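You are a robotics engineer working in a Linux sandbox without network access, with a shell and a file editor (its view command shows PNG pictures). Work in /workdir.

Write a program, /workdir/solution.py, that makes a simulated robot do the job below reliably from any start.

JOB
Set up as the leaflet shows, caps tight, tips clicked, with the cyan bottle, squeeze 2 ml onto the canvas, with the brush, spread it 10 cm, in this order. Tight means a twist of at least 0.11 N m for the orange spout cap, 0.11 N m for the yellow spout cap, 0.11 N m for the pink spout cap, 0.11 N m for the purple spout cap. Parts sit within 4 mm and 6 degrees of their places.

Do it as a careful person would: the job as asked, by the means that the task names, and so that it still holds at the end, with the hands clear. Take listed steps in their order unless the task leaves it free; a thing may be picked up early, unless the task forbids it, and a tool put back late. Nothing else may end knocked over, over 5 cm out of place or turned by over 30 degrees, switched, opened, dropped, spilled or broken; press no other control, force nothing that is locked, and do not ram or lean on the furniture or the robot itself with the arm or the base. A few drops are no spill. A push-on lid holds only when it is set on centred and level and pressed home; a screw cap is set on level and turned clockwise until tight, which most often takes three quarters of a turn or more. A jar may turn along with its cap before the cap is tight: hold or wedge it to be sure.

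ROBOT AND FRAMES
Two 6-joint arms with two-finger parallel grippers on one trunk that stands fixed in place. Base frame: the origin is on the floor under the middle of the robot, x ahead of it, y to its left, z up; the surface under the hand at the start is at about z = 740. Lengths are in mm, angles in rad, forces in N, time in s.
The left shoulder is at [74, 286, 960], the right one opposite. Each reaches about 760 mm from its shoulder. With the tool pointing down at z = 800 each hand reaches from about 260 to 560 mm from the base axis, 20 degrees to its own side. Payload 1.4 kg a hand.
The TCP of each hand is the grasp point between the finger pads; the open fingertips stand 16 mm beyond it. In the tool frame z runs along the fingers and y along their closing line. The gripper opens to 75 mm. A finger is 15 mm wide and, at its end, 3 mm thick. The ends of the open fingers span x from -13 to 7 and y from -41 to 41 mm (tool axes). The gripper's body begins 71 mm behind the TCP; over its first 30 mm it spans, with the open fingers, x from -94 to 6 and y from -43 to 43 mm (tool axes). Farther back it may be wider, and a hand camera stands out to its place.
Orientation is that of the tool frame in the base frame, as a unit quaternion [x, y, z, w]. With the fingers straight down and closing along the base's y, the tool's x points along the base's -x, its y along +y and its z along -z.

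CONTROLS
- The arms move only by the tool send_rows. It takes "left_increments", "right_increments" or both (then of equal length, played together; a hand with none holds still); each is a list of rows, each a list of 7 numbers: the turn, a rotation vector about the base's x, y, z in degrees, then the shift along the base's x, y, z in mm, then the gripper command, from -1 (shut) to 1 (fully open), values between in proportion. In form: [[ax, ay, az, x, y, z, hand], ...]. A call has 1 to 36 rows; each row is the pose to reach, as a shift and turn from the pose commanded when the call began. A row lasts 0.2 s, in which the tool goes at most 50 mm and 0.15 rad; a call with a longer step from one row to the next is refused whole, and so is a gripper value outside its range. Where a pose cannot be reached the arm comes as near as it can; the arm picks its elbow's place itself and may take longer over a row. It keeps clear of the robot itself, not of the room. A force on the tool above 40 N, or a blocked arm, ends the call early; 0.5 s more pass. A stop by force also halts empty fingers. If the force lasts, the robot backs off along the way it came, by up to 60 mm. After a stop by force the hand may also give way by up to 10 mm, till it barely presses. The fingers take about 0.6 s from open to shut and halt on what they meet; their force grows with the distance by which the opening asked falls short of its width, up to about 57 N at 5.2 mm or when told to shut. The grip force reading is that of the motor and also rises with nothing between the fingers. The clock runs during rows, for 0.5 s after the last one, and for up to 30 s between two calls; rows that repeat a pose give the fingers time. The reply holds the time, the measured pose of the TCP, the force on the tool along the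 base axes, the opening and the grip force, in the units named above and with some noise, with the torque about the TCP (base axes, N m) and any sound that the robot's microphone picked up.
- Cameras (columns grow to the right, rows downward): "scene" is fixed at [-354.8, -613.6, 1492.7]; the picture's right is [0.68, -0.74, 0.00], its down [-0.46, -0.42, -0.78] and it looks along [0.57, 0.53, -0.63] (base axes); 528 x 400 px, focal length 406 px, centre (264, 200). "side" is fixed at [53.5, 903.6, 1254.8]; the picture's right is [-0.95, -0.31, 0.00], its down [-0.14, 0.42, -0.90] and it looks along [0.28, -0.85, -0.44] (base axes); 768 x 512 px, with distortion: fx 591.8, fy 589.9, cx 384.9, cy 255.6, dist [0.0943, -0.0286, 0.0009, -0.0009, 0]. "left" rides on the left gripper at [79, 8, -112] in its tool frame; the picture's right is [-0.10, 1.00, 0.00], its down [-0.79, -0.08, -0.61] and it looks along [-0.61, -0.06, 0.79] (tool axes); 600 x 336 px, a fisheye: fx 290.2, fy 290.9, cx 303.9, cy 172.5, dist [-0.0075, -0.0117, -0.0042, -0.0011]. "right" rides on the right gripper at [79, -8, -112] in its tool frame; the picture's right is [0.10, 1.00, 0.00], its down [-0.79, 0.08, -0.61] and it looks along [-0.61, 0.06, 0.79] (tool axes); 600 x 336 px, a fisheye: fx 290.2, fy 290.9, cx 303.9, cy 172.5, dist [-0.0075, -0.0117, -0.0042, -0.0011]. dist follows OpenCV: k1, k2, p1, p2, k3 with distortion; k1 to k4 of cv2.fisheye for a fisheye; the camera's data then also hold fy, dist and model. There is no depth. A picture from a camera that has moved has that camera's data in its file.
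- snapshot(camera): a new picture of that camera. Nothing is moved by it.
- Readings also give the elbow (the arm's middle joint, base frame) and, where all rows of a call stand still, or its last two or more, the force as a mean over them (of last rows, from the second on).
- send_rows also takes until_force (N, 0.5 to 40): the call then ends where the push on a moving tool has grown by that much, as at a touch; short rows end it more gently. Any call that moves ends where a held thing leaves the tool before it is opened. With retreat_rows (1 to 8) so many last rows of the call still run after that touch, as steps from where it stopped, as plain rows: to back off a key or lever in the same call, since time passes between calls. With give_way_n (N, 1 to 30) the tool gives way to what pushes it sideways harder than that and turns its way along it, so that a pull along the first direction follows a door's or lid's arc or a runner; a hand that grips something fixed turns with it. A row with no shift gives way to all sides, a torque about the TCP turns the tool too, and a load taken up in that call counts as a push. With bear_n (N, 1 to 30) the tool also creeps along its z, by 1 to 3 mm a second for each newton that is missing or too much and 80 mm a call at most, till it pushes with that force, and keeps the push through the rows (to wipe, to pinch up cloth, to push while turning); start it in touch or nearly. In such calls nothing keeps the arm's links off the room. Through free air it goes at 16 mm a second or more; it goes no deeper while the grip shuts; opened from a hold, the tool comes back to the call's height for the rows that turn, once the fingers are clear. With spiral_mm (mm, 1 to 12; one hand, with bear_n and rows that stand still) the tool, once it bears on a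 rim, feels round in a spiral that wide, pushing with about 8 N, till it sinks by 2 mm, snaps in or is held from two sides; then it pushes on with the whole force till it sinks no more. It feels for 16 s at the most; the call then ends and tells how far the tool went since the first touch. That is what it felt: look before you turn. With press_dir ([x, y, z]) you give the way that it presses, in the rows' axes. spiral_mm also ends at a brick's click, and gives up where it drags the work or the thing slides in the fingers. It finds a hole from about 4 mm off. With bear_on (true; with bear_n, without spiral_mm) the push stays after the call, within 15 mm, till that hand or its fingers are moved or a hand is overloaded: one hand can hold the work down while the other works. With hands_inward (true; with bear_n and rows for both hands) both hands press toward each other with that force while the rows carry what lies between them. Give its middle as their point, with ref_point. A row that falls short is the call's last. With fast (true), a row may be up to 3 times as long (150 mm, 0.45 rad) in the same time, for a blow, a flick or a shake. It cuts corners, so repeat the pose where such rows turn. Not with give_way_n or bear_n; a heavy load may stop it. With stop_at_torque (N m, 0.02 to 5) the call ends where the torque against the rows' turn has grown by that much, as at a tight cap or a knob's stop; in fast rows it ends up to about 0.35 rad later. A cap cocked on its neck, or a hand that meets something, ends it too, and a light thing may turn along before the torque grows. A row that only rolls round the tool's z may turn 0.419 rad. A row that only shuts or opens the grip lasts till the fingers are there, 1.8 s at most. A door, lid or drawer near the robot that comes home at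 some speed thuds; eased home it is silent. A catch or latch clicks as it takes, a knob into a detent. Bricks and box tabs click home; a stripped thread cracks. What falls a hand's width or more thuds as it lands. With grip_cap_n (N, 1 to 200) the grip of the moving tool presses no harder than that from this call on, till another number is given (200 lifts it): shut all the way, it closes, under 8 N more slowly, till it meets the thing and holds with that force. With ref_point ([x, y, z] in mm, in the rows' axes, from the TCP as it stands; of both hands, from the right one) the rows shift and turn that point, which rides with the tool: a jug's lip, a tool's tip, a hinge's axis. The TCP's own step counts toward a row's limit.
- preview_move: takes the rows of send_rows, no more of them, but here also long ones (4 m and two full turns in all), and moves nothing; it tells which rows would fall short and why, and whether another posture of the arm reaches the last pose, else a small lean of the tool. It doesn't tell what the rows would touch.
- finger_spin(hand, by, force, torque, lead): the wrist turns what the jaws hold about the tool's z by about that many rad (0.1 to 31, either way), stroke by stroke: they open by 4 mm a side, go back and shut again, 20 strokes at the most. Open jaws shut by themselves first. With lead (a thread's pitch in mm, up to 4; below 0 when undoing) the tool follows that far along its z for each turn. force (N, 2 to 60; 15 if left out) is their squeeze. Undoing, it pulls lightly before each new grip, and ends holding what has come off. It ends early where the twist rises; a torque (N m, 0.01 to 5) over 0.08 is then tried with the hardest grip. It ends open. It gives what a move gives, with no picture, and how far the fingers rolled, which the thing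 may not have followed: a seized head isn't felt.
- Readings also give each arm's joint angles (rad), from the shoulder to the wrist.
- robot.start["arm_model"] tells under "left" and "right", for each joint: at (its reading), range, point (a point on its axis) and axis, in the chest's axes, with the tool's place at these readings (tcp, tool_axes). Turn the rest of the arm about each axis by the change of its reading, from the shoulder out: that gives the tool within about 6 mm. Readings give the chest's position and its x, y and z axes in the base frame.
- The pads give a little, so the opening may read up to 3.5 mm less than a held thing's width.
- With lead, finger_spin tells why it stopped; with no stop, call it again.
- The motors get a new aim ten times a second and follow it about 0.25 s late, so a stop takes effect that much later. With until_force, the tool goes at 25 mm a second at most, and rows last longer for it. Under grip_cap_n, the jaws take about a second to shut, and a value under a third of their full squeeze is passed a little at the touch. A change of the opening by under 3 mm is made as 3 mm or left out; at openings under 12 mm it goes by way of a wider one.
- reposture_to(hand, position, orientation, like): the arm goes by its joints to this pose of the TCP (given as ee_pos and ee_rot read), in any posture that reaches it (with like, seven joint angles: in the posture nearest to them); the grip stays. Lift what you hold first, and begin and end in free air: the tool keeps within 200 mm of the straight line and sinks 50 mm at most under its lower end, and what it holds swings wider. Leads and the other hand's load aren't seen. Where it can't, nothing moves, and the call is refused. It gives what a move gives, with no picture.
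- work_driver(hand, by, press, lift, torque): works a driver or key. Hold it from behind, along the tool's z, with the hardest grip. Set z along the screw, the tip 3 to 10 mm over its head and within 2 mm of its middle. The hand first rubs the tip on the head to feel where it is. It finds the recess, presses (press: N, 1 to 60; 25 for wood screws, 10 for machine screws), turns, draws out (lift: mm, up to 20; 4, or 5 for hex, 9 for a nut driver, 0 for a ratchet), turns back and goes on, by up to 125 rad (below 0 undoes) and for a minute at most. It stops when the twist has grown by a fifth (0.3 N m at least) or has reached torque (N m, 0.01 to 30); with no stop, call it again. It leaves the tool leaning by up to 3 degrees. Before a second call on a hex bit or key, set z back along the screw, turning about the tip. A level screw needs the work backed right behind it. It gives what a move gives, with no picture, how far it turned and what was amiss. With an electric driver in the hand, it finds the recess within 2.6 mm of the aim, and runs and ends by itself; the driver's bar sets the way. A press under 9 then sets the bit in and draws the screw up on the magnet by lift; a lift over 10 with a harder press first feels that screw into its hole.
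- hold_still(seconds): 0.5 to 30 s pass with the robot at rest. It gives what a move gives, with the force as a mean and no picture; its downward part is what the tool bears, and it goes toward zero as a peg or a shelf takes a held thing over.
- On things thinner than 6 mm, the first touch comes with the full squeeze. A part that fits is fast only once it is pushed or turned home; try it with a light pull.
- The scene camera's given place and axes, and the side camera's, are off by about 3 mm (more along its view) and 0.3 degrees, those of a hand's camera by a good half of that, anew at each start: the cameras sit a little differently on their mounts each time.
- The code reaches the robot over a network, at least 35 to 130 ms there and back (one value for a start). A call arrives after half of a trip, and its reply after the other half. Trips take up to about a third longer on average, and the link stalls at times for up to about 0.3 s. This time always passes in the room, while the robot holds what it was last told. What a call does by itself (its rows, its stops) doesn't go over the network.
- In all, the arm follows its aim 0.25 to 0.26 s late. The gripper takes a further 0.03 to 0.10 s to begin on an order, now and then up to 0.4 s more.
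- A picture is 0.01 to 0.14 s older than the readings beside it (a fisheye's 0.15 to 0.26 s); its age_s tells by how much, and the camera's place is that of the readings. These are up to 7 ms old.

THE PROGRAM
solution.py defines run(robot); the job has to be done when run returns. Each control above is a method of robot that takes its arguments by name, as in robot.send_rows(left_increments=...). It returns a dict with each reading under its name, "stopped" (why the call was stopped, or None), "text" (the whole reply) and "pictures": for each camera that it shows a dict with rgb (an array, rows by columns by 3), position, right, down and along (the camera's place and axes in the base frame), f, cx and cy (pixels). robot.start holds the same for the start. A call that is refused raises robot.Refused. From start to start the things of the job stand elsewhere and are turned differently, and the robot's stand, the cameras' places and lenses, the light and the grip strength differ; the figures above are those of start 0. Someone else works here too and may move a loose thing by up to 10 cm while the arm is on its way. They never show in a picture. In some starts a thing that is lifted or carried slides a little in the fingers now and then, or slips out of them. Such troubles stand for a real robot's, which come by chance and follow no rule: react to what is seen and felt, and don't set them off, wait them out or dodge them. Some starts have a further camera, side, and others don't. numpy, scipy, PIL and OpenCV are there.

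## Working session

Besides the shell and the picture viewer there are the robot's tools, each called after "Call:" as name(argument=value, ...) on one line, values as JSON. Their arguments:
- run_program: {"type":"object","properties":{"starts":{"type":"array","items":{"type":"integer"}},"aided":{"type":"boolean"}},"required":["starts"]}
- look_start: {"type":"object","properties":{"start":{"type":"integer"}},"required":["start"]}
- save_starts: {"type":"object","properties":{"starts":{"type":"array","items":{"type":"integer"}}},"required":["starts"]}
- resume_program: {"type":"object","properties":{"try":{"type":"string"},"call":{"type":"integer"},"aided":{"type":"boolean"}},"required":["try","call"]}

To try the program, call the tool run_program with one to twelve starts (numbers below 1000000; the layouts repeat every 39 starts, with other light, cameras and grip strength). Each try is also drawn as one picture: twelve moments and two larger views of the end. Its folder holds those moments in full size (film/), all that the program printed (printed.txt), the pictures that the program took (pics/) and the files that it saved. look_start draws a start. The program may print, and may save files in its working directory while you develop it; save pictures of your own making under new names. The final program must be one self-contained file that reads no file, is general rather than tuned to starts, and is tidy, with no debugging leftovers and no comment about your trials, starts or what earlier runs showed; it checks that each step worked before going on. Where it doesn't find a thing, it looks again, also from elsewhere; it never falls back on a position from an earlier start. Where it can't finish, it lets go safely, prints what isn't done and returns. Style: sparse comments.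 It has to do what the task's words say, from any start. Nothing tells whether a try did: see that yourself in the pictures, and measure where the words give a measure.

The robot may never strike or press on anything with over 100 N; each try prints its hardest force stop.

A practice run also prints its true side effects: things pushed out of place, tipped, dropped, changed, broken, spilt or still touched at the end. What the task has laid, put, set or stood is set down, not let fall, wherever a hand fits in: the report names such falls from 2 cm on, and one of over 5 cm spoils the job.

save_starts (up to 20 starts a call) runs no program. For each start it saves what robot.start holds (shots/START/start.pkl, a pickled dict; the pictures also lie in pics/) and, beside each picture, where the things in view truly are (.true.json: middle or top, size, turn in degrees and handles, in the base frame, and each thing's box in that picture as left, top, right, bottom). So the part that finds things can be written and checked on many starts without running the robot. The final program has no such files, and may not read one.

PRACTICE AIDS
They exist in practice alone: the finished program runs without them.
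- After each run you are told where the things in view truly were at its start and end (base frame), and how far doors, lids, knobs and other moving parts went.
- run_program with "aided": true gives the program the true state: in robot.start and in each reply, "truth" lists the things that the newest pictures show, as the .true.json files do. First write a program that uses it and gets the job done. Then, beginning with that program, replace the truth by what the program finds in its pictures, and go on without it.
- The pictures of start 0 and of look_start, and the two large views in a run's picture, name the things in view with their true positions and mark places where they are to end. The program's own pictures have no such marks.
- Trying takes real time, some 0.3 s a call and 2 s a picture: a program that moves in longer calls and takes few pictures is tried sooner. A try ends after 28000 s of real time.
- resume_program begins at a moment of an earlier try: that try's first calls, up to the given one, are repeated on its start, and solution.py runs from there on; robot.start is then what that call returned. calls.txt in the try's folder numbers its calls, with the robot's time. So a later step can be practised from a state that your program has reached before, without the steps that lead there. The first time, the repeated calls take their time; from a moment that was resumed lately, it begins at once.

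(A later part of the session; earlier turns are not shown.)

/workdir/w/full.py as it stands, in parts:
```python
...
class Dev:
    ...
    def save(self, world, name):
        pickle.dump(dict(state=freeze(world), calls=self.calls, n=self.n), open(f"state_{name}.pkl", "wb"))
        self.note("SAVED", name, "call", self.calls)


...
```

Call:
run_program(starts=[144,145,146,147,148,149,150,151,152,153,154,155])

```text
start 144: the program ran to its end; ended at 1867 s after 750 calls; force stops 0; side effects: none; picture: runs/042_start144/film.png
truly, at the start (base frame, mm): stool riser middle [242.0, 339.0, 770.0], turned -110.0 degrees; stool riser middle [332.0, 322.0, 770.0], turned 160.0 degrees; stool riser middle [317.0, 472.0, 770.0], turned -5.0 degrees; stool riser middle [231.0, 251.0, 770.0], turned 59.0 degrees; canvas middle [460.0, 435.0, 799.0], turned -90.0 degrees; short orange bottle middle [522.0, -158.0, 795.0], turned 114.0 degrees; short yellow bottle middle [299.0, -178.0, 795.0], turned -172.0 degrees; short pink bottle middle [412.0, -134.0, 795.0], turned 34.0 degrees; short purple bottle middle [292.0, -282.0, 795.0], turned -169.0 degrees; small drip cup middle [412.0, -371.0, 770.0], turned -30.0 degrees; orange spout cap middle [237.0, -103.0, 760.0], turned 12.0 degrees; orange spout tip middle [348.0, -144.0, 749.0], turned 78.0 degrees; yellow spout cap middle [611.0, -261.0, 760.0], turned -22.0 degrees; yellow spout tip middle [343.0, -397.0, 749.0], turned 64.0 degrees; pink spout cap middle [235.0, -204.0, 760.0], turned -108.0 degrees; pink spout tip middle [209.0, -345.0, 749.0], turned -157.0 degrees
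truly, at the end (base frame, mm): stool riser middle [336.0, -5.0, 784.0], turned -89.0 degrees; stool riser middle [421.0, -5.0, 784.0], turned -180.0 degrees; stool riser middle [420.0, 204.0, 784.0], turned 0.0 degrees; stool riser middle [329.0, 238.0, 780.0], turned -90.0 degrees; canvas middle [381.0, 100.0, 823.0], turned -90.0 degrees; short orange bottle middle [508.0, 236.0, 809.0], turned -40.0 degrees; short yellow bottle middle [508.0, 169.0, 809.0], turned -90.0 degrees; short pink bottle middle [507.0, 100.0, 809.0], turned -114.0 degrees; short purple bottle middle [509.0, 32.0, 809.0], turned -50.0 degrees; small drip cup middle [507.0, -36.0, 784.0], turned 34.0 degrees; orange spout cap middle [508.0, 236.0, 871.0], turned -81.0 degrees; orange spout tip middle [508.0, 236.0, 891.0], turned 118.0 degrees; yellow spout cap middle [508.0, 169.0, 871.0], turned 31.0 degrees; yellow spout tip middle [508.0, 169.0, 891.0], turned 173.0 degrees; pink spout cap middle [507.0, 100.0, 871.0], turned -174.0 degrees; pink spout tip middle [507.0, 100.0, 891.0], turned -87.0 degrees
Done: about 2.9 ml of paint, spread by 11.3 cm.

start 145: the program ran to its end; ended at 1716 s after 694 calls; force stops 0; side effects: none; picture: runs/042_start145/film.png
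truly, at the start (base frame, mm): stool riser middle [333.0, 412.0, 770.0], turned -42.0 degrees; stool riser middle [450.0, 455.0, 770.0], turned -38.0 degrees; stool riser middle [449.0, 370.0, 770.0], turned -14.0 degrees; stool riser middle [338.0, 243.0, 770.0], turned -168.0 degrees; canvas middle [560.0, 435.0, 799.0], turned -90.0 degrees; short orange bottle middle [607.0, -258.0, 795.0], turned -43.0 degrees; short yellow bottle middle [710.0, -367.0, 795.0], turned -133.0 degrees; short pink bottle middle [324.0, -197.0, 795.0], turned 13.0 degrees; short purple bottle middle [504.0, -366.0, 795.0], turned 179.0 degrees; small drip cup middle [354.0, -323.0, 770.0], turned 110.0 degrees; orange spout cap middle [558.0, -441.0, 760.0], turned 2.0 degrees; orange spout tip middle [317.0, -77.0, 749.0], turned 51.0 degrees; yellow spout cap middle [495.0, -181.0, 760.0], turned -146.0 degrees; yellow spout tip middle [655.0, -155.0, 749.0], turned 118.0 degrees; pink spout cap middle [419.0, -194.0, 760.0], turned 63.0 degrees; pink spout tip middle [694.0, -50.0, 749.0], turned -89.0 degrees
truly, at the end (base frame, mm): stool riser middle [437.0, -6.0, 784.0], turned -90.0 degrees; stool riser middle [437.0, 204.0, 784.0], turned -90.0 degrees; stool riser middle [521.0, -5.0, 784.0], turned 0.0 degrees; stool riser middle [521.0, 204.0, 784.0], turned -180.0 degrees; canvas middle [477.0, 99.0, 823.0], turned -89.0 degrees; short orange bottle middle [607.0, 236.0, 809.0], turned -149.0 degrees; short yellow bottle middle [609.0, 168.0, 809.0], turned 133.0 degrees; short pink bottle middle [608.0, 101.0, 809.0], turned -104.0 degrees; short purple bottle middle [609.0, 32.0, 809.0], turned 43.0 degrees; small drip cup middle [608.0, -37.0, 784.0], turned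 168.0 degrees; orange spout cap middle [607.0, 236.0, 871.0], turned -73.0 degrees; orange spout tip middle [607.0, 236.0, 891.0], turned 102.0 degrees; yellow spout cap middle [609.0, 168.0, 871.0], turned 70.0 degrees; yellow spout tip middle [609.0, 168.0, 891.0], turned -163.0 degrees; pink spout cap middle [608.0, 101.0, 871.0], turned -73.0 degrees; pink spout tip middle [608.0, 101.0, 891.0], turned -71.0 degrees
Done: about 2.2 ml of paint, spread by 11.8 cm.

start 146: the program ran to its end; ended at 1637 s after 644 calls; force stops 0; side effects: none; picture: runs/042_start146/film.png
truly, at the start (base frame, mm): stool riser middle [393.0, 280.0, 770.0], turned 123.0 degrees; stool riser middle [442.0, 401.0, 770.0], turned 6.0 degrees; stool riser middle [393.0, 479.0, 770.0], turned -173.0 degrees; stool riser middle [323.0, 235.0, 770.0], turned -89.0 degrees; canvas middle [560.0, 385.0, 799.0], turned -90.0 degrees; short orange bottle middle [388.0, -436.0, 795.0], turned 180.0 degrees; short yellow bottle middle [597.0, -282.0, 795.0], turned 119.0 degrees; short pink bottle middle [377.0, -191.0, 795.0], turned -65.0 degrees; short purple bottle middle [677.0, -331.0, 795.0], turned 70.0 degrees; small drip cup middle [539.0, -381.0, 770.0], turned -170.0 degrees; orange spout cap middle [575.0, -177.0, 760.0], turned -30.0 degrees; orange spout tip middle [517.0, -190.0, 749.0], turned -48.0 degrees; yellow spout cap middle [449.0, -200.0, 760.0], turned -174.0 degrees; yellow spout tip middle [384.0, -293.0, 749.0], turned 114.0 degrees; pink spout cap middle [747.0, -362.0, 760.0], turned -76.0 degrees; pink spout tip middle [527.0, -451.0, 749.0], turned -16.0 degrees
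truly, at the end (base frame, mm): stool riser middle [437.0, 156.0, 784.0], turned 90.0 degrees; stool riser middle [521.0, 155.0, 784.0], turned 0.0 degrees; stool riser middle [437.0, -55.0, 784.0], turned -180.0 degrees; stool riser middle [521.0, -54.0, 784.0], turned -180.0 degrees; canvas middle [479.0, 49.0, 823.0], turned -90.0 degrees; short orange bottle middle [609.0, 187.0, 809.0], turned 101.0 degrees; short yellow bottle middle [607.0, 119.0, 809.0], turned 18.0 degrees; short pink bottle middle [609.0, 51.0, 809.0], turned 148.0 degrees; short purple bottle middle [608.0, -17.0, 809.0], turned -88.0 degrees; small drip cup middle [608.0, -87.0, 784.0], turned -141.0 degrees; orange spout cap middle [609.0, 187.0, 871.0], turned -136.0 degrees; orange spout tip middle [609.0, 187.0, 891.0], turned 21.0 degrees; yellow spout cap middle [607.0, 119.0, 871.0], turned 55.0 degrees; yellow spout tip middle [607.0, 118.0, 891.0], turned 151.0 degrees; pink spout cap middle [609.0, 51.0, 871.0], turned 147.0 degrees; pink spout tip middle [609.0, 51.0, 891.0], turned 23.0 degrees
Done: about 2.8 ml of paint, spread by 11.2 cm.

start 147: the program ran to its end; ended at 1808 s after 717 calls; force stops 0; side effects: none; picture: runs/042_start147/film.png
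truly, at the start (base frame, mm): stool riser middle [497.0, 312.0, 770.0], turned -93.0 degrees; stool riser middle [452.0, 443.0, 770.0], turned -20.0 degrees; stool riser middle [487.0, 234.0, 770.0], turned -120.0 degrees; stool riser middle [405.0, 287.0, 770.0], turned 7.0 degrees; canvas middle [610.0, 335.0, 799.0], turned -90.0 degrees; short orange bottle middle [471.0, -391.0, 795.0], turned 18.0 degrees; short yellow bottle middle [508.0, -229.0, 795.0], turned -90.0 degrees; short pink bottle middle [394.0, -330.0, 795.0], turned 175.0 degrees; short purple bottle middle [728.0, -401.0, 795.0], turned -52.0 degrees; small drip cup middle [640.0, -435.0, 770.0], turned 39.0 degrees; orange spout cap middle [458.0, -322.0, 760.0], turned 1.0 degrees; orange spout tip middle [431.0, -275.0, 749.0], turned -117.0 degrees; yellow spout cap middle [611.0, -344.0, 760.0], turned -159.0 degrees; yellow spout tip middle [389.0, -380.0, 749.0], turned -148.0 degrees; pink spout cap middle [667.0, -313.0, 760.0], turned 3.0 degrees; pink spout tip middle [428.0, -447.0, 749.0], turned -37.0 degrees
truly, at the end (base frame, mm): stool riser middle [487.0, -105.0, 784.0], turned -90.0 degrees; stool riser middle [487.0, 105.0, 784.0], turned 0.0 degrees; stool riser middle [571.0, -104.0, 784.0], turned 180.0 degrees; stool riser middle [571.0, 104.0, 784.0], turned 0.0 degrees; canvas middle [529.0, 0.0, 823.0], turned -90.0 degrees; short orange bottle middle [659.0, 136.0, 809.0], turned -94.0 degrees; short yellow bottle middle [659.0, 69.0, 809.0], turned 122.0 degrees; short pink bottle middle [659.0, 1.0, 809.0], turned 51.0 degrees; short purple bottle middle [658.0, -68.0, 809.0], turned 176.0 degrees; small drip cup middle [658.0, -135.0, 784.0], turned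 69.0 degrees; orange spout cap middle [659.0, 136.0, 871.0], turned -123.0 degrees; orange spout tip middle [659.0, 136.0, 891.0], turned -77.0 degrees; yellow spout cap middle [659.0, 69.0, 871.0], turned 99.0 degrees; yellow spout tip middle [659.0, 69.0, 891.0], turned -80.0 degrees; pink spout cap middle [659.0, 1.0, 871.0], turned -99.0 degrees; pink spout tip middle [659.0, 1.0, 891.0], turned 13.0 degrees
Done: about 2.3 ml of paint, spread by 11.3 cm.

start 148: the program ran to its end; ended at 1562 s after 622 calls; force stops 0; side effects: none; picture: runs/042_start148/film.png
truly, at the start (base frame, mm): stool riser middle [431.0, 306.0, 770.0], turned 95.0 degrees; stool riser middle [390.0, 537.0, 770.0], turned 80.0 degrees; stool riser middle [374.0, 410.0, 770.0], turned 16.0 degrees; stool riser middle [348.0, 248.0, 770.0], turned 66.0 degrees; canvas middle [560.0, 385.0, 799.0], turned -90.0 degrees; short orange bottle middle [444.0, -482.0, 795.0], turned 128.0 degrees; short yellow bottle middle [681.0, -371.0, 795.0], turned 15.0 degrees; short pink bottle middle [486.0, -409.0, 795.0], turned -85.0 degrees; short purple bottle middle [407.0, -352.0, 795.0], turned -69.0 degrees; small drip cup middle [713.0, -251.0, 770.0], turned 141.0 degrees; orange spout cap middle [613.0, -274.0, 760.0], turned -76.0 degrees; orange spout tip middle [419.0, -272.0, 749.0], turned 126.0 degrees; yellow spout cap middle [293.0, -279.0, 760.0], turned 27.0 degrees; yellow spout tip middle [472.0, -267.0, 749.0], turned -126.0 degrees; pink spout cap middle [365.0, -249.0, 760.0], turned -88.0 degrees; pink spout tip middle [711.0, -115.0, 749.0], turned 62.0 degrees
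truly, at the end (base frame, mm): stool riser middle [520.0, -55.0, 784.0], turned 90.0 degrees; stool riser middle [437.0, 155.0, 784.0], turned 90.0 degrees; stool riser middle [521.0, 155.0, 784.0], turned 0.0 degrees; stool riser middle [436.0, -54.0, 784.0], turned 90.0 degrees; canvas middle [478.0, 51.0, 823.0], turned -91.0 degrees; short orange bottle middle [609.0, 186.0, 809.0], turned 43.0 degrees; short yellow bottle middle [608.0, 119.0, 809.0], turned -64.0 degrees; short pink bottle middle [609.0, 50.0, 809.0], turned 137.0 degrees; short purple bottle middle [607.0, -18.0, 809.0], turned 151.0 degrees; small drip cup middle [609.0, -86.0, 784.0], turned -159.0 degrees; orange spout cap middle [609.0, 186.0, 871.0], turned -174.0 degrees; orange spout tip middle [609.0, 186.0, 891.0], turned 145.0 degrees; yellow spout cap middle [608.0, 119.0, 871.0], turned -96.0 degrees; yellow spout tip middle [608.0, 119.0, 891.0], turned -95.0 degrees; pink spout cap middle [609.0, 50.0, 871.0], turned 126.0 degrees; pink spout tip middle [609.0, 50.0, 891.0], turned 63.0 degrees
Done: about 2.3 ml of paint, spread by 11.2 cm.

start 149: the program ran to its end; ended at 1679 s after 652 calls; force stops 0; side effects: none; picture: runs/042_start149/film.png
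truly, at the start (base frame, mm): stool riser middle [453.0, 477.0, 770.0], turned -95.0 degrees; stool riser middle [468.0, 292.0, 770.0], turned -117.0 degrees; stool riser middle [462.0, 396.0, 770.0], turned 143.0 degrees; stool riser middle [380.0, 270.0, 770.0], turned 169.0 degrees; canvas middle [610.0, 385.0, 799.0], turned -90.0 degrees; short orange bottle middle [555.0, -466.0, 795.0], turned 178.0 degrees; short yellow bottle middle [450.0, -271.0, 795.0], turned -58.0 degrees; short pink bottle middle [424.0, -370.0, 795.0], turned -2.0 degrees; short purple bottle middle [482.0, -476.0, 795.0], turned 145.0 degrees; small drip cup middle [353.0, -361.0, 770.0], turned -52.0 degrees; orange spout cap middle [605.0, -260.0, 760.0], turned 35.0 degrees; orange spout tip middle [364.0, -147.0, 749.0], turned 134.0 degrees; yellow spout cap middle [385.0, -239.0, 760.0], turned -176.0 degrees; yellow spout tip middle [402.0, -110.0, 749.0], turned 146.0 degrees; pink spout cap middle [516.0, -253.0, 760.0], turned 12.0 degrees; pink spout tip middle [730.0, -182.0, 749.0], turned 104.0 degrees
truly, at the end (base frame, mm): stool riser middle [487.0, 155.0, 784.0], turned -90.0 degrees; stool riser middle [571.0, 155.0, 784.0], turned -90.0 degrees; stool riser middle [487.0, -55.0, 784.0], turned 90.0 degrees; stool riser middle [571.0, -55.0, 784.0], turned 90.0 degrees; canvas middle [528.0, 50.0, 823.0], turned -90.0 degrees; short orange bottle middle [657.0, 186.0, 809.0], turned 84.0 degrees; short yellow bottle middle [657.0, 118.0, 809.0], turned 128.0 degrees; short pink bottle middle [658.0, 50.0, 809.0], turned -149.0 degrees; short purple bottle middle [659.0, -18.0, 809.0], turned 11.0 degrees; small drip cup middle [658.0, -87.0, 784.0],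 turned 18.0 degrees; orange spout cap middle [657.0, 186.0, 871.0], turned -86.0 degrees; orange spout tip middle [657.0, 186.0, 891.0], turned -177.0 degrees; yellow spout cap middle [657.0, 118.0, 871.0], turned 29.0 degrees; yellow spout tip middle [657.0, 118.0, 891.0], turned 176.0 degrees; pink spout cap middle [658.0, 50.0, 871.0], turned -98.0 degrees; pink spout tip middle [658.0, 51.0, 891.0], turned 174.0 degrees
Done: about 2.4 ml of paint, spread by 11.1 cm.

start 150: the program ran to its end; ended at 1513 s after 628 calls; force stops 0; side effects: none; picture: runs/042_start150/film.png
truly, at the start (base frame, mm): stool riser middle [354.0, 394.0, 770.0], turned 168.0 degrees; stool riser middle [313.0, 479.0, 770.0], turned 84.0 degrees; stool riser middle [266.0, 393.0, 770.0], turned -96.0 degrees; stool riser middle [255.0, 220.0, 770.0], turned -20.0 degrees; canvas middle [460.0, 335.0, 799.0], turned -90.0 degrees; short orange bottle middle [348.0, -460.0, 795.0], turned -35.0 degrees; short yellow bottle middle [458.0, -308.0, 795.0], turned 111.0 degrees; short pink bottle middle [243.0, -515.0, 795.0], turned 22.0 degrees; short purple bottle middle [286.0, -238.0, 795.0], turned 91.0 degrees; small drip cup middle [506.0, -494.0, 770.0], turned 77.0 degrees; orange spout cap middle [570.0, -375.0, 760.0], turned -116.0 degrees; orange spout tip middle [376.0, -307.0, 749.0], turned 61.0 degrees; yellow spout cap middle [431.0, -454.0, 760.0], turned -78.0 degrees; pink spout cap middle [366.0, -244.0, 760.0], turned -85.0 degrees; pink spout tip middle [419.0, -247.0, 749.0], turned -60.0 degrees; purple spout cap middle [608.0, -191.0, 760.0], turned 146.0 degrees
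truly, at the end (base frame, mm): stool riser middle [337.0, -105.0, 784.0], turned 90.0 degrees; stool riser middle [337.0, 105.0, 784.0], turned 90.0 degrees; stool riser middle [421.0, 106.0, 784.0], turned -90.0 degrees; stool riser middle [421.0, -104.0, 784.0], turned -90.0 degrees; canvas middle [379.0, -1.0, 823.0], turned -89.0 degrees; short orange bottle middle [507.0, 136.0, 809.0], turned -119.0 degrees; short yellow bottle middle [508.0, 67.0, 809.0], turned -33.0 degrees; short pink bottle middle [509.0, 0.0, 809.0], turned -71.0 degrees; short purple bottle middle [507.0, -68.0, 809.0], turned -91.0 degrees; small drip cup middle [507.0, -135.0, 784.0], turned 147.0 degrees; orange spout cap middle [507.0, 136.0, 871.0], turned 116.0 degrees; orange spout tip middle [507.0, 136.0, 891.0], turned 143.0 degrees; yellow spout cap middle [508.0, 67.0, 871.0], turned 166.0 degrees; yellow spout tip middle [508.0, 67.0, 891.0], turned 78.0 degrees; pink spout cap middle [509.0, 0.0, 871.0], turned 130.0 degrees; pink spout tip middle [509.0, 0.0, 891.0], turned -40.0 degrees
Done: about 2.6 ml of paint, spread by 11.2 cm.

start 151: the program ran to its end; ended at 1510 s after 574 calls; force stops 0; side effects: none; picture: runs/042_start151/film.png
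truly, at the start (base frame, mm): stool riser middle [447.0, 297.0, 770.0], turned -156.0 degrees; stool riser middle [339.0, 330.0, 770.0], turned -113.0 degrees; stool riser middle [356.0, 494.0, 770.0], turned -55.0 degrees; stool riser middle [333.0, 209.0, 770.0], turned -169.0 degrees; canvas middle [560.0, 385.0, 799.0], turned -90.0 degrees; short orange bottle middle [381.0, -198.0, 795.0], turned -19.0 degrees; short yellow bottle middle [462.0, -188.0, 795.0], turned 77.0 degrees; short pink bottle middle [470.0, -260.0, 795.0], turned -4.0 degrees; short purple bottle middle [471.0, -502.0, 795.0], turned -10.0 degrees; small drip cup middle [379.0, -295.0, 770.0], turned -161.0 degrees; orange spout cap middle [591.0, -459.0, 760.0], turned 37.0 degrees; orange spout tip middle [519.0, -161.0, 749.0], turned 31.0 degrees; yellow spout cap middle [306.0, -235.0, 760.0], turned 180.0 degrees; yellow spout tip middle [526.0, -261.0, 749.0], turned 117.0 degrees; pink spout cap middle [463.0, -324.0, 760.0], turned -65.0 degrees; pink spout tip middle [377.0, -378.0, 749.0], turned -167.0 degrees
truly, at the end (base frame, mm): stool riser middle [437.0, -56.0, 784.0], turned 180.0 degrees; stool riser middle [521.0, 155.0, 784.0], turned -90.0 degrees; stool riser middle [521.0, -55.0, 784.0], turned -90.0 degrees; stool riser middle [437.0, 154.0, 784.0], turned 180.0 degrees; canvas middle [477.0, 50.0, 823.0], turned -88.0 degrees; short orange bottle middle [609.0, 186.0, 809.0], turned -154.0 degrees; short yellow bottle middle [609.0, 119.0, 809.0], turned -68.0 degrees; short pink bottle middle [608.0, 50.0, 809.0], turned -168.0 degrees; short purple bottle middle [608.0, -18.0, 809.0], turned -135.0 degrees; small drip cup middle [608.0, -87.0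, 784.0], turned -144.0 degrees; orange spout cap middle [609.0, 186.0, 871.0], turned -52.0 degrees; orange spout tip middle [609.0, 186.0, 891.0], turned 41.0 degrees; yellow spout cap middle [609.0, 119.0, 871.0], turned 54.0 degrees; yellow spout tip middle [609.0, 119.0, 891.0], turned 167.0 degrees; pink spout cap middle [608.0, 50.0, 871.0], turned 88.0 degrees; pink spout tip middle [608.0, 50.0, 891.0], turned -157.0 degrees
Done: about 2.5 ml of paint, spread by 11.4 cm.

start 152: the program ran to its end; ended at 1446 s after 579 calls; force stops 0; side effects: none; picture: runs/042_start152/film.png
truly, at the start (base frame, mm): stool riser middle [278.0, 384.0, 770.0], turned 44.0 degrees; stool riser middle [397.0, 296.0, 770.0], turned -9.0 degrees; stool riser middle [358.0, 202.0, 770.0], turned 92.0 degrees; stool riser middle [313.0, 309.0, 770.0], turned 96.0 degrees; canvas middle [510.0, 285.0, 799.0], turned -90.0 degrees; short orange bottle middle [444.0, -427.0, 795.0], turned -81.0 degrees; short yellow bottle middle [399.0, -285.0, 795.0], turned 57.0 degrees; short pink bottle middle [376.0, -392.0, 795.0], turned -179.0 degrees; short purple bottle middle [256.0, -344.0, 795.0], turned -156.0 degrees; small drip cup middle [481.0, -577.0, 770.0], turned -72.0 degrees; orange spout cap middle [244.0, -281.0, 760.0], turned -85.0 degrees; orange spout tip middle [310.0, -415.0, 749.0], turned -113.0 degrees; yellow spout cap middle [491.0, -296.0, 760.0], turned 56.0 degrees; yellow spout tip middle [318.0, -276.0, 749.0], turned 136.0 degrees; pink spout cap middle [399.0, -502.0, 760.0], turned 11.0 degrees; pink spout tip middle [644.0, -326.0, 749.0], turned -89.0 degrees
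truly, at the end (base frame, mm): stool riser middle [386.0, -156.0, 784.0], turned 0.0 degrees; stool riser middle [471.0, 55.0, 784.0], turned 0.0 degrees; stool riser middle [471.0, -154.0, 784.0], turned 0.0 degrees; stool riser middle [386.0, 55.0, 784.0], turned 90.0 degrees; canvas middle [426.0, -50.0, 823.0], turned -89.0 degrees; short orange bottle middle [558.0, 86.0, 809.0], turned 144.0 degrees; short yellow bottle middle [558.0, 18.0, 809.0], turned -90.0 degrees; short pink bottle middle [558.0, -50.0, 809.0], turned 32.0 degrees; short purple bottle middle [557.0, -118.0, 809.0], turned 19.0 degrees; small drip cup middle [558.0, -185.0, 784.0], turned 7.0 degrees; orange spout cap middle [558.0, 86.0, 871.0], turned 166.0 degrees; orange spout tip middle [558.0, 86.0, 891.0], turned -4.0 degrees; yellow spout cap middle [558.0, 18.0, 871.0], turned -91.0 degrees; yellow spout tip middle [558.0, 18.0, 891.0], turned 176.0 degrees; pink spout cap middle [558.0, -50.0, 871.0], turned -109.0 degrees; pink spout tip middle [558.0, -50.0, 891.0], turned -29.0 degrees
Done: about 2.5 ml of paint, spread by 11.4 cm.

start 153: the program ran to its end; ended at 1590 s after 645 calls; force stops 0; side effects: none; picture: runs/042_start153/film.png
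truly, at the start (base frame, mm): stool riser middle [310.0, 369.0, 770.0], turned 15.0 degrees; stool riser middle [279.0, 288.0, 770.0], turned 96.0 degrees; stool riser middle [292.0, 468.0, 770.0], turned 114.0 degrees; stool riser middle [329.0, 577.0, 770.0], turned 71.0 degrees; canvas middle [510.0, 485.0, 799.0], turned -90.0 degrees; short orange bottle middle [625.0, -273.0, 795.0], turned 49.0 degrees; short yellow bottle middle [283.0, -233.0, 795.0], turned 162.0 degrees; short pink bottle middle [289.0, -373.0, 795.0], turned -118.0 degrees; short purple bottle middle [377.0, -254.0, 795.0], turned -103.0 degrees; small drip cup middle [585.0, -375.0, 770.0], turned -113.0 degrees; orange spout cap middle [451.0, -114.0, 760.0], turned -82.0 degrees; orange spout tip middle [337.0, -86.0, 749.0], turned 18.0 degrees; yellow spout cap middle [391.0, -151.0, 760.0], turned 145.0 degrees; yellow spout tip middle [290.0, -156.0, 749.0], turned 20.0 degrees; pink spout cap middle [659.0, -102.0, 760.0], turned -30.0 degrees; pink spout tip middle [532.0, -81.0, 749.0], turned 143.0 degrees
truly, at the end (base frame, mm): stool riser middle [387.0, 44.0, 784.0], turned 0.0 degrees; stool riser middle [386.0, 255.0, 784.0], turned 90.0 degrees; stool riser middle [470.0, 256.0, 784.0], turned 90.0 degrees; stool riser middle [470.0, 46.0, 784.0], turned 0.0 degrees; canvas middle [430.0, 150.0, 823.0], turned -89.0 degrees; short orange bottle middle [557.0, 286.0, 809.0], turned -18.0 degrees; short yellow bottle middle [559.0, 217.0, 809.0], turned 53.0 degrees; short pink bottle middle [559.0, 150.0, 809.0], turned 168.0 degrees; short purple bottle middle [559.0, 82.0, 809.0], turned 97.0 degrees; small drip cup middle [557.0, 14.0, 784.0], turned -65.0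 degrees; orange spout cap middle [557.0, 286.0, 871.0], turned 150.0 degrees; orange spout tip middle [557.0, 286.0, 891.0], turned 78.0 degrees; yellow spout cap middle [559.0, 217.0, 871.0], turned 7.0 degrees; yellow spout tip middle [559.0, 217.0, 891.0], turned 80.0 degrees; pink spout cap middle [559.0, 150.0, 871.0], turned -147.0 degrees; pink spout tip middle [559.0, 150.0, 891.0], turned 142.0 degrees
Done: about 2.5 ml of paint, spread by 11.7 cm.

start 154: the program ran to its end; ended at 1669 s after 654 calls; force stops 0; side effects: none; picture: runs/042_start154/film.png
truly, at the start (base frame, mm): stool riser middle [485.0, 347.0, 770.0], turned -130.0 degrees; stool riser middle [370.0, 285.0, 770.0], turned 171.0 degrees; stool riser middle [392.0, 463.0, 770.0], turned -175.0 degrees; stool riser middle [498.0, 467.0, 770.0], turned -105.0 degrees; canvas middle [610.0, 435.0, 799.0], turned -90.0 degrees; short orange bottle middle [394.0, -329.0, 795.0], turned 86.0 degrees; short yellow bottle middle [670.0, -333.0, 795.0], turned -177.0 degrees; short pink bottle middle [465.0, -140.0, 795.0], turned 157.0 degrees; short purple bottle middle [550.0, -167.0, 795.0], turned 72.0 degrees; small drip cup middle [623.0, -248.0, 770.0], turned 124.0 degrees; orange spout cap middle [380.0, -162.0, 760.0], turned 120.0 degrees; orange spout tip middle [365.0, -58.0, 749.0], turned -44.0 degrees; yellow spout cap middle [452.0, -429.0, 760.0], turned 144.0 degrees; yellow spout tip middle [386.0, -393.0, 749.0], turned -138.0 degrees; pink spout cap middle [394.0, -258.0, 760.0], turned -41.0 degrees; pink spout tip middle [584.0, -307.0, 749.0], turned -100.0 degrees
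truly, at the end (base frame, mm): stool riser middle [486.0, 206.0, 784.0], turned -180.0 degrees; stool riser middle [571.0, 205.0, 784.0], turned -180.0 degrees; stool riser middle [571.0, -4.0, 784.0], turned 180.0 degrees; stool riser middle [486.0, -5.0, 784.0], turned -90.0 degrees; canvas middle [529.0, 99.0, 823.0], turned -90.0 degrees; short orange bottle middle [657.0, 236.0, 809.0], turned -54.0 degrees; short yellow bottle middle [658.0, 167.0, 809.0], turned 82.0 degrees; short pink bottle middle [657.0, 99.0, 809.0], turned 12.0 degrees; short purple bottle middle [658.0, 32.0, 809.0], turned -63.0 degrees; small drip cup middle [658.0, -37.0, 784.0], turned 114.0 degrees; orange spout cap middle [657.0, 236.0, 871.0], turned -2.0 degrees; orange spout tip middle [657.0, 236.0, 891.0], turned -4.0 degrees; yellow spout cap middle [658.0, 167.0, 871.0], turned 72.0 degrees; yellow spout tip middle [658.0, 167.0, 891.0], turned -49.0 degrees; pink spout cap middle [657.0, 99.0, 871.0], turned -179.0 degrees; pink spout tip middle [657.0, 99.0, 891.0], turned -48.0 degrees
Done: about 2.3 ml of paint, spread by 11.2 cm.

start 155: the program ran to its end; ended at 1686 s after 666 calls; force stops 0; side effects: none; picture: runs/042_start155/film.png
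truly, at the start (base frame, mm): stool riser middle [394.0, 385.0, 770.0], turned 40.0 degrees; stool riser middle [386.0, 260.0, 770.0], turned -175.0 degrees; stool riser middle [388.0, 487.0, 770.0], turned 15.0 degrees; stool riser middle [467.0, 382.0, 770.0], turned 91.0 degrees; canvas middle [610.0, 435.0, 799.0], turned -90.0 degrees; short orange bottle middle [558.0, -129.0, 795.0], turned 17.0 degrees; short yellow bottle middle [748.0, -184.0, 795.0], turned -108.0 degrees; short pink bottle middle [391.0, -286.0, 795.0], turned -116.0 degrees; short purple bottle middle [450.0, -430.0, 795.0], turned -173.0 degrees; small drip cup middle [375.0, -367.0, 770.0], turned -59.0 degrees; orange spout cap middle [399.0, -96.0, 760.0], turned -2.0 degrees; orange spout tip middle [501.0, -145.0, 749.0], turned -140.0 degrees; yellow spout cap middle [466.0, -205.0, 760.0], turned -144.0 degrees; pink spout cap middle [665.0, -229.0, 760.0], turned -46.0 degrees; pink spout tip middle [455.0, -129.0, 749.0], turned -26.0 degrees; purple spout cap middle [403.0, -198.0, 760.0], turned 128.0 degrees
truly, at the end (base frame, mm): stool riser middle [487.0, 205.0, 784.0], turned 0.0 degrees; stool riser middle [487.0, -5.0, 784.0], turned 180.0 degrees; stool riser middle [571.0, 205.0, 784.0], turned 0.0 degrees; stool riser middle [571.0, -5.0, 784.0], turned 90.0 degrees; canvas middle [530.0, 101.0, 823.0], turned -90.0 degrees; short orange bottle middle [658.0, 236.0, 809.0], turned -149.0 degrees; short yellow bottle middle [659.0, 168.0, 809.0], turned 137.0 degrees; short pink bottle middle [659.0, 100.0, 809.0], turned 95.0 degrees; short purple bottle middle [658.0, 33.0, 809.0], turned 94.0 degrees; small drip cup middle [659.0, -36.0, 784.0], turned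 50.0 degrees; orange spout cap middle [658.0, 236.0, 871.0], turned -139.0 degrees; orange spout tip middle [658.0, 236.0, 891.0], turned -110.0 degrees; yellow spout cap middle [659.0, 168.0, 871.0], turned 47.0 degrees; yellow spout tip middle [659.0, 168.0, 891.0], turned -123.0 degrees; pink spout cap middle [659.0, 100.0, 871.0], turned -173.0 degrees; pink spout tip middle [659.0, 100.0, 891.0], turned -10.0 degrees
Done: about 2.6 ml of paint, spread by 12.2 cm.
```

```bash
cd /workdir/runs/042_start144; ls pics | wc -l; ls pics | head -5; head -c 600 calls.txt; echo; sed -n 120,260p calls.txt | cut -c1-110 | awk 'NR<=140' | paste - - | cut -c1-200
```

```text
486
000_left.json
000_left.png
000_right.json
000_right.png
000_scene.json
1 3.5 s send_rows
2 6.7 s send_rows
3 10.5 s send_rows
4 10.6 s snapshot
5 13.5 s send_rows
6 13.5 s snapshot
7 16.2 s send_rows
8 16.2 s snapshot
9 20.7 s send_rows
10 20.7 s snapshot
11 24.2 s send_rows
12 24.3 s snapshot
13 27.3 s send_rows
14 30.7 s send_rows
15 30.8 s snapshot
16 33.7 s send_rows
17 33.8 s snapshot
18 36.4 s send_rows
19 36.5 s snapshot
20 39.1 s send_rows
21 39.2 s snapshot
22 42.3 s send_rows
23 42.3 s snapshot
24 45.6 s send_rows
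25 45.7 s snapshot
26 48.3 s send_rows
27 80.9 s send_rows
28 81.0 s snapshot
29 81.5 s snapshot
30 81.9 s snapshot
31 84.2 s send_rows
32 84
120 264.4 s snapshot	121 267.7 s send_rows
122 267.8 s snapshot	123 274.5 s send_rows
124 279.3 s send_rows	125 281.7 s send_rows
126 282.7 s send_rows	127 285.1 s send_rows
128 290.2 s send_rows	129 295.2 s send_rows
130 299.0 s send_rows	131 299.1 s snapshot
132 299.2 s snapshot	133 303.6 s send_rows
134 303.9 s snapshot	135 304.0 s snapshot
136 306.5 s send_rows	137 309.3 s send_rows
138 311.6 s send_rows	139 311.7 s snapshot
140 316.9 s send_rows	141 321.4 s send_rows
142 325.9 s send_rows	143 330.3 s send_rows
144 332.7 s send_rows	145 333.7 s send_rows
146 335.7 s send_rows	147 337.1 s send_rows
148 342.1 s send_rows	149 342.2 s snapshot
150 342.3 s snapshot	151 346.8 s send_rows
152 346.8 s snapshot	153 347.0 s snapshot
154 350.4 s send_rows	155 350.5 s snapshot
156 350.6 s snapshot	157 353.1 s send_rows
158 356.3 s send_rows	159 358.5 s send_rows
160 358.6 s snapshot	161 364.2 s send_rows
162 369.2 s send_rows	163 374.0 s send_rows
164 377.9 s send_rows	165 380.3 s send_rows
166 381.5 s send_rows	167 383.3 s send_rows
168 384.5 s send_rows	169 389.3 s send_rows
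170 389.4 s snapshot	171 389.5 s snapshot
172 393.9 s send_rows	173 394.0 s snapshot
174 394.2 s snapshot	175 397.6 s send_rows
176 397.7 s snapshot	177 397.8 s snapshot
178 401.2 s send_rows	179 401.3 s snapshot
180 401.4 s snapshot	181 404.1 s send_rows
182 407.4 s send_rows	183 409.5 s send_rows
184 409.6 s snapshot	185 415.0 s send_rows
186 416.4 s send_rows	187 420.2 s send_rows
188 422.6 s send_rows	189 424.0 s send_rows
190 425.8 s send_rows	191 427.0 s send_rows
192 431.6 s send_rows	193 431.7 s snapshot
194 431.8 s snapshot	195 436.2 s send_rows
196 436.3 s snapshot	197 436.5 s snapshot
198 439.1 s send_rows	199 441.8 s send_rows
200 444.0 s send_rows	201 444.1 s snapshot
202 449.2 s send_rows	203 450.6 s send_rows
204 454.4 s send_rows	205 456.8 s send_rows
206 457.8 s send_rows	207 459.6 s send_rows
208 462.2 s send_rows	209 466.8 s send_rows
210 466.9 s snapshot	211 467.1 s snapshot
212 472.3 s send_rows	213 472.4 s snapshot
214 472.5 s snapshot	215 476.7 s send_rows
216 476.8 s snapshot	217 476.9 s snapshot
218 479.6 s send_rows	219 482.3 s send_rows
220 484.5 s send_rows	221 484.6 s snapshot
222 485.8 s send_rows	223 488.6 s send_rows
224 491.3 s send_rows	225 495.6 s send_rows
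226 501.9 s send_rows	227 507.7 s send_rows
228 507.8 s snapshot	229 514.1 s send_rows
230 519.3 s send_rows	231 523.2 s send_rows
232 525.6 s send_rows	233 526.6 s send_rows
234 528.4 s send_rows	235 530.2 s send_rows
236 534.8 s send_rows	237 534.9 s snapshot
238 535.0 s snapshot	239 539.2 s send_rows
240 539.3 s snapshot	241 539.4 s snapshot
242 542.1 s send_rows	243 544.9 s send_rows
244 547.0 s send_rows	245 547.1 s snapshot
246 551.6 s send_rows	247 559.0 s send_rows
248 565.7 s send_rows	249 565.8 s snapshot
250 570.0 s send_rows	251 571.9 s send_rows
252 573.3 s send_rows	253 574.9 s send_rows
254 581.2 s send_rows	255 585.7 s send_rows
256 586.0 s snapshot	257 586.1 s snapshot
258 590.1 s send_rows	259 590.2 s snapshot
```

View /workdir/runs/042_start144/film.png

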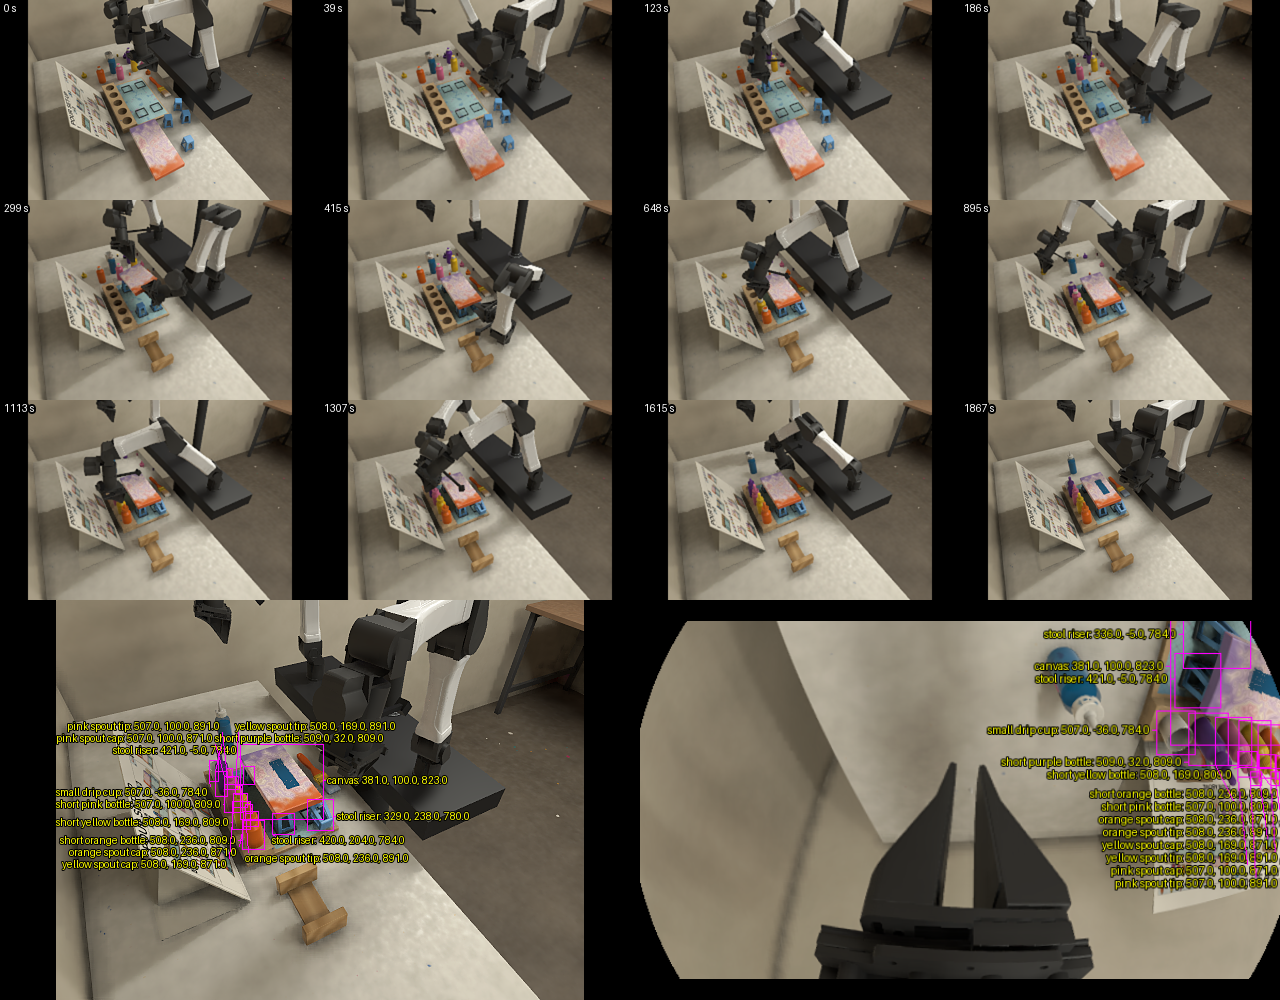

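```bash
cd /workdir/runs/042_start144; ls pics/*.png | sed -n 48,100p | xargs -n1 basename | tr '\n' ' '; cat pics/060_*.json | head -c 600; grep -n snapshot calls.txt | awk -F'[: ]' '{printf "%d:%s ", NR, $2}' | cut -c200-900
```

```text
133_left.png 139_right.png 140_left.png 142_right.png 144_right.png 145_right.png 148_left.png 159_right.png 160_left.png 162_right.png 163_left.png 167_right.png 179_right.png 180_left.png 182_right.png 183_left.png 185_right.png 186_left.png 191_right.png 202_right.png 203_left.png 206_right.png 207_left.png 209_right.png 210_left.png 212_right.png 213_left.png 217_right.png 227_right.png 228_left.png 230_right.png 231_left.png 236_right.png 246_right.png 247_left.png 249_right.png 250_left.png 252_right.png 253_left.png 257_right.png 265_left.png 275_right.png 276_left.png 278_right.png 279_left.png 284_right.png 288_left.png 296_right.png 297_left.png 299_right.png 300_left.png 302_right.png 303_left.png {"position": [314.4, -1.2, 927.5], "right": [0.1489, 0.9882, -0.0348], "down": [0.593, -0.0611, 0.8029], "along": [0.7914, -0.1402, -0.5951], "f": 290.2, "cx": 303.9, "cy": 172.5, "fy": 290.9, "dist": [-0.0075, -0.0117, -0.0042, -0.0011], "model": "fisheye", "age_s": 0.167}6:88 37:89 38:94 39:95 40:98 41:105 42:106 43:108 44:109 45:114 46:115 47:117 48:119 49:120 50:122 51:131 52:132 53:134 54:135 55:139 56:149 57:150 58:152 59:153 60:155 61:156 62:160 63:170 64:171 65:173 66:174 67:176 68:177 69:179 70:180 71:184 72:193 73:194 74:196 75:197 76:201 77:210 78:211 79:213 80:214 81:216 82:217 83:221 84:228 85:237 86:238 87:240 88:241 89:245 90:249 91:256 92:257 93:259 94:260 95:262 96:263 97:268 98:269 99:272 100:279 101:280 102:282 103:283 104:288 105:289 106:292 107:299 108:300 109:302 110:303 111:305 112:306 113:311 114:312 115:314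 116:323 117:324 118:326 119:327 120:329 121:330 122:335 123:336 124:339 125:346 126:347 127:349 128:350 129:352 130:353 131:358 132
```

```bash
cd /workdir/w; cat > pm.py <<'EOF'
import sys,glob
from PIL import Image, ImageDraw
run,cols,scale,out=sys.argv[1],int(sys.argv[2]),float(sys.argv[3]),sys.argv[4]
fs=[glob.glob(f'/workdir/runs/{run}/pics/{int(n):03d}_*.png')[0] for n in sys.argv[5:]]
W,H=int(600*scale),int(336*scale)
M=Image.new('RGB',(cols*W,-(-len(fs)//cols)*H))
for i,f in enumerate(fs):
    im=Image.open(f).convert('RGB').resize((W,H),Image.BICUBIC).rotate(180); ImageDraw.Draw(im).text((5,5),f.split('/')[-1],fill=(255,0,0)); M.paste(im,(i%cols*W,i//cols*H))
M.save(out)
EOF
python pm.py 042_start144 3 1.0 a.png 145 159 167 179 191 202 217 227 236 246 257 265
```

```text
(no output)
```

View /workdir/w/a.png

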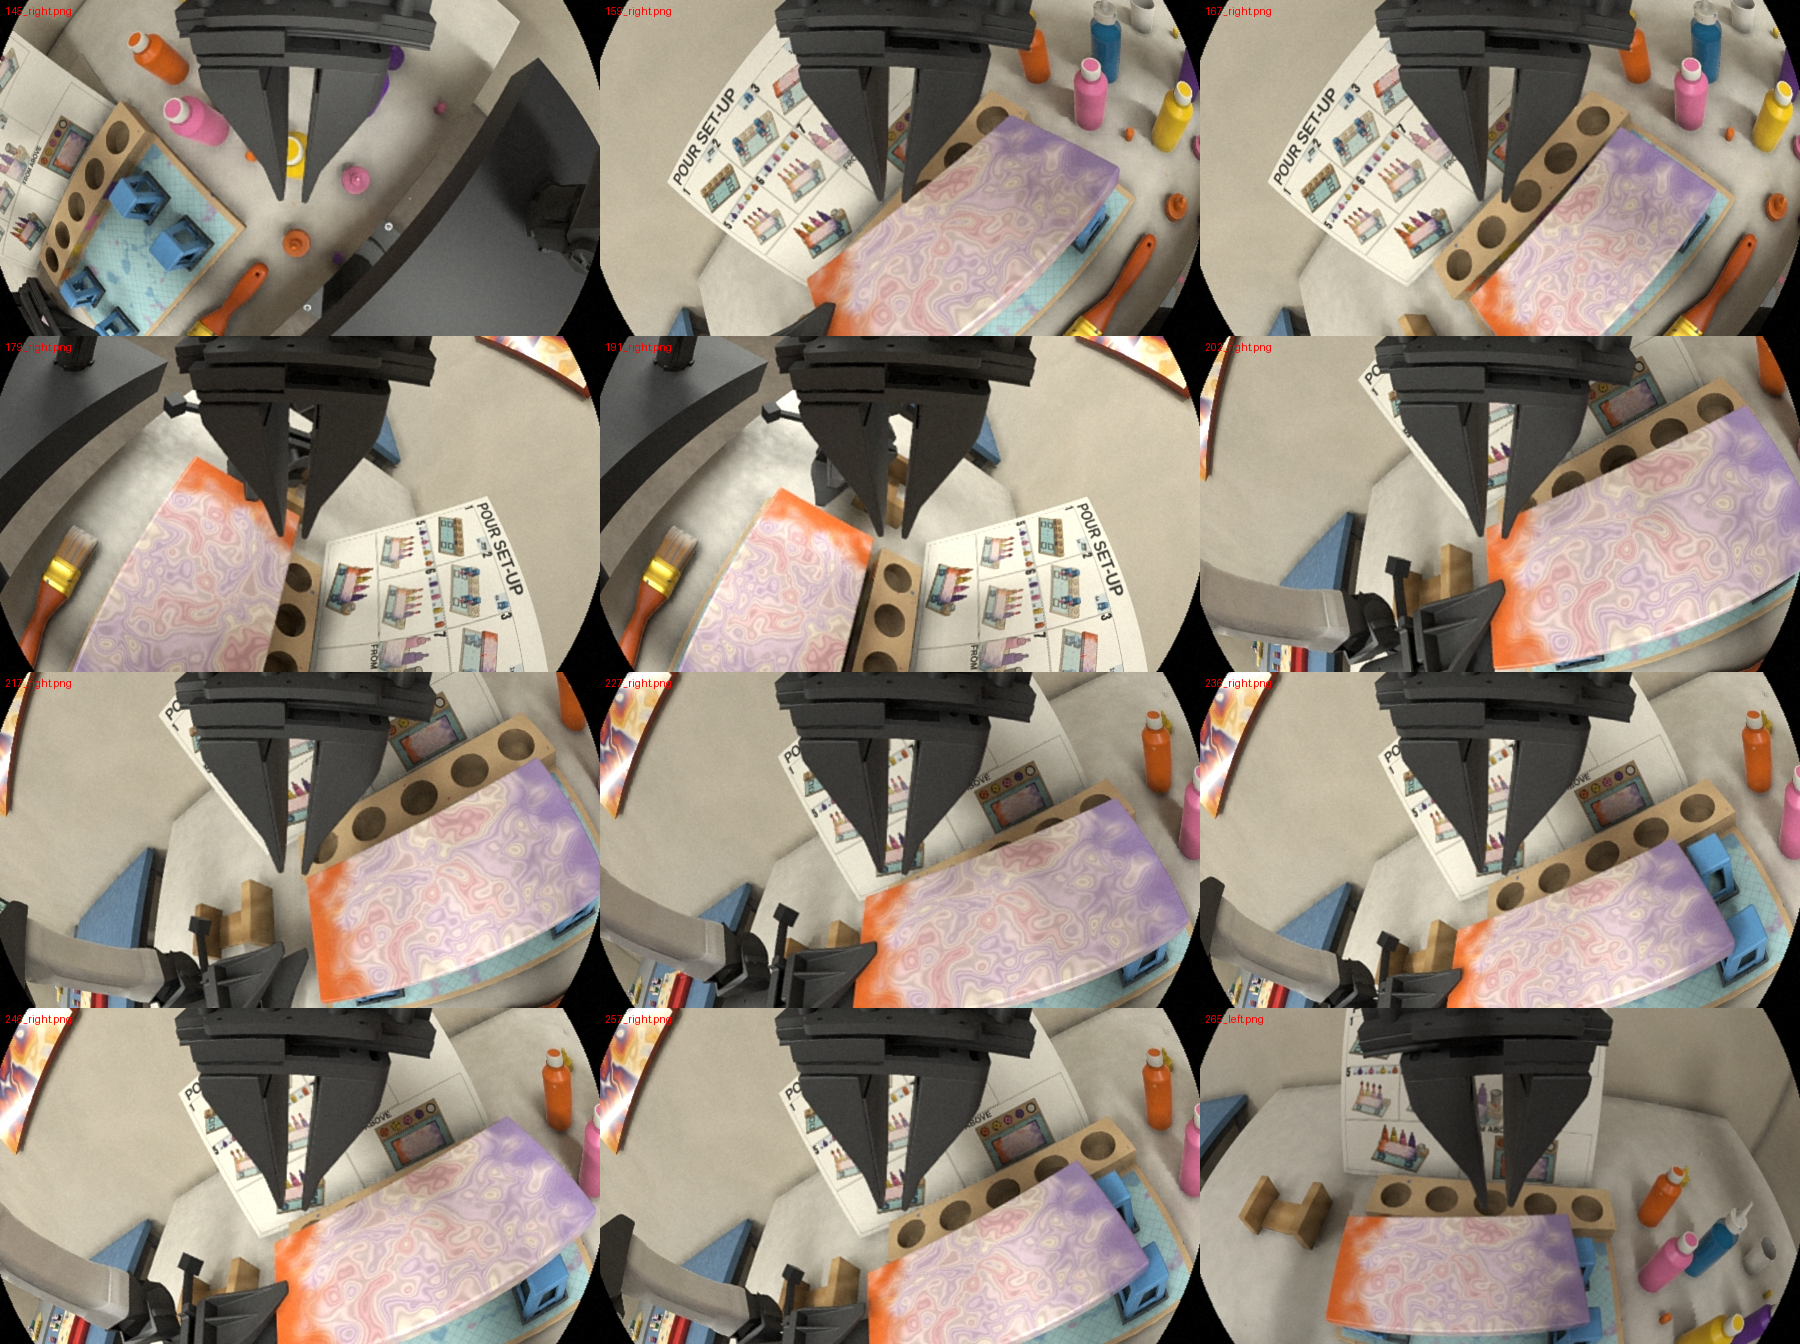

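```bash
cd /workdir/w; python pm.py 042_start144 3 1.0 a.png 163 186 213 228 231 230 247 253 252 276 279 284
```

```text
(no output)
```

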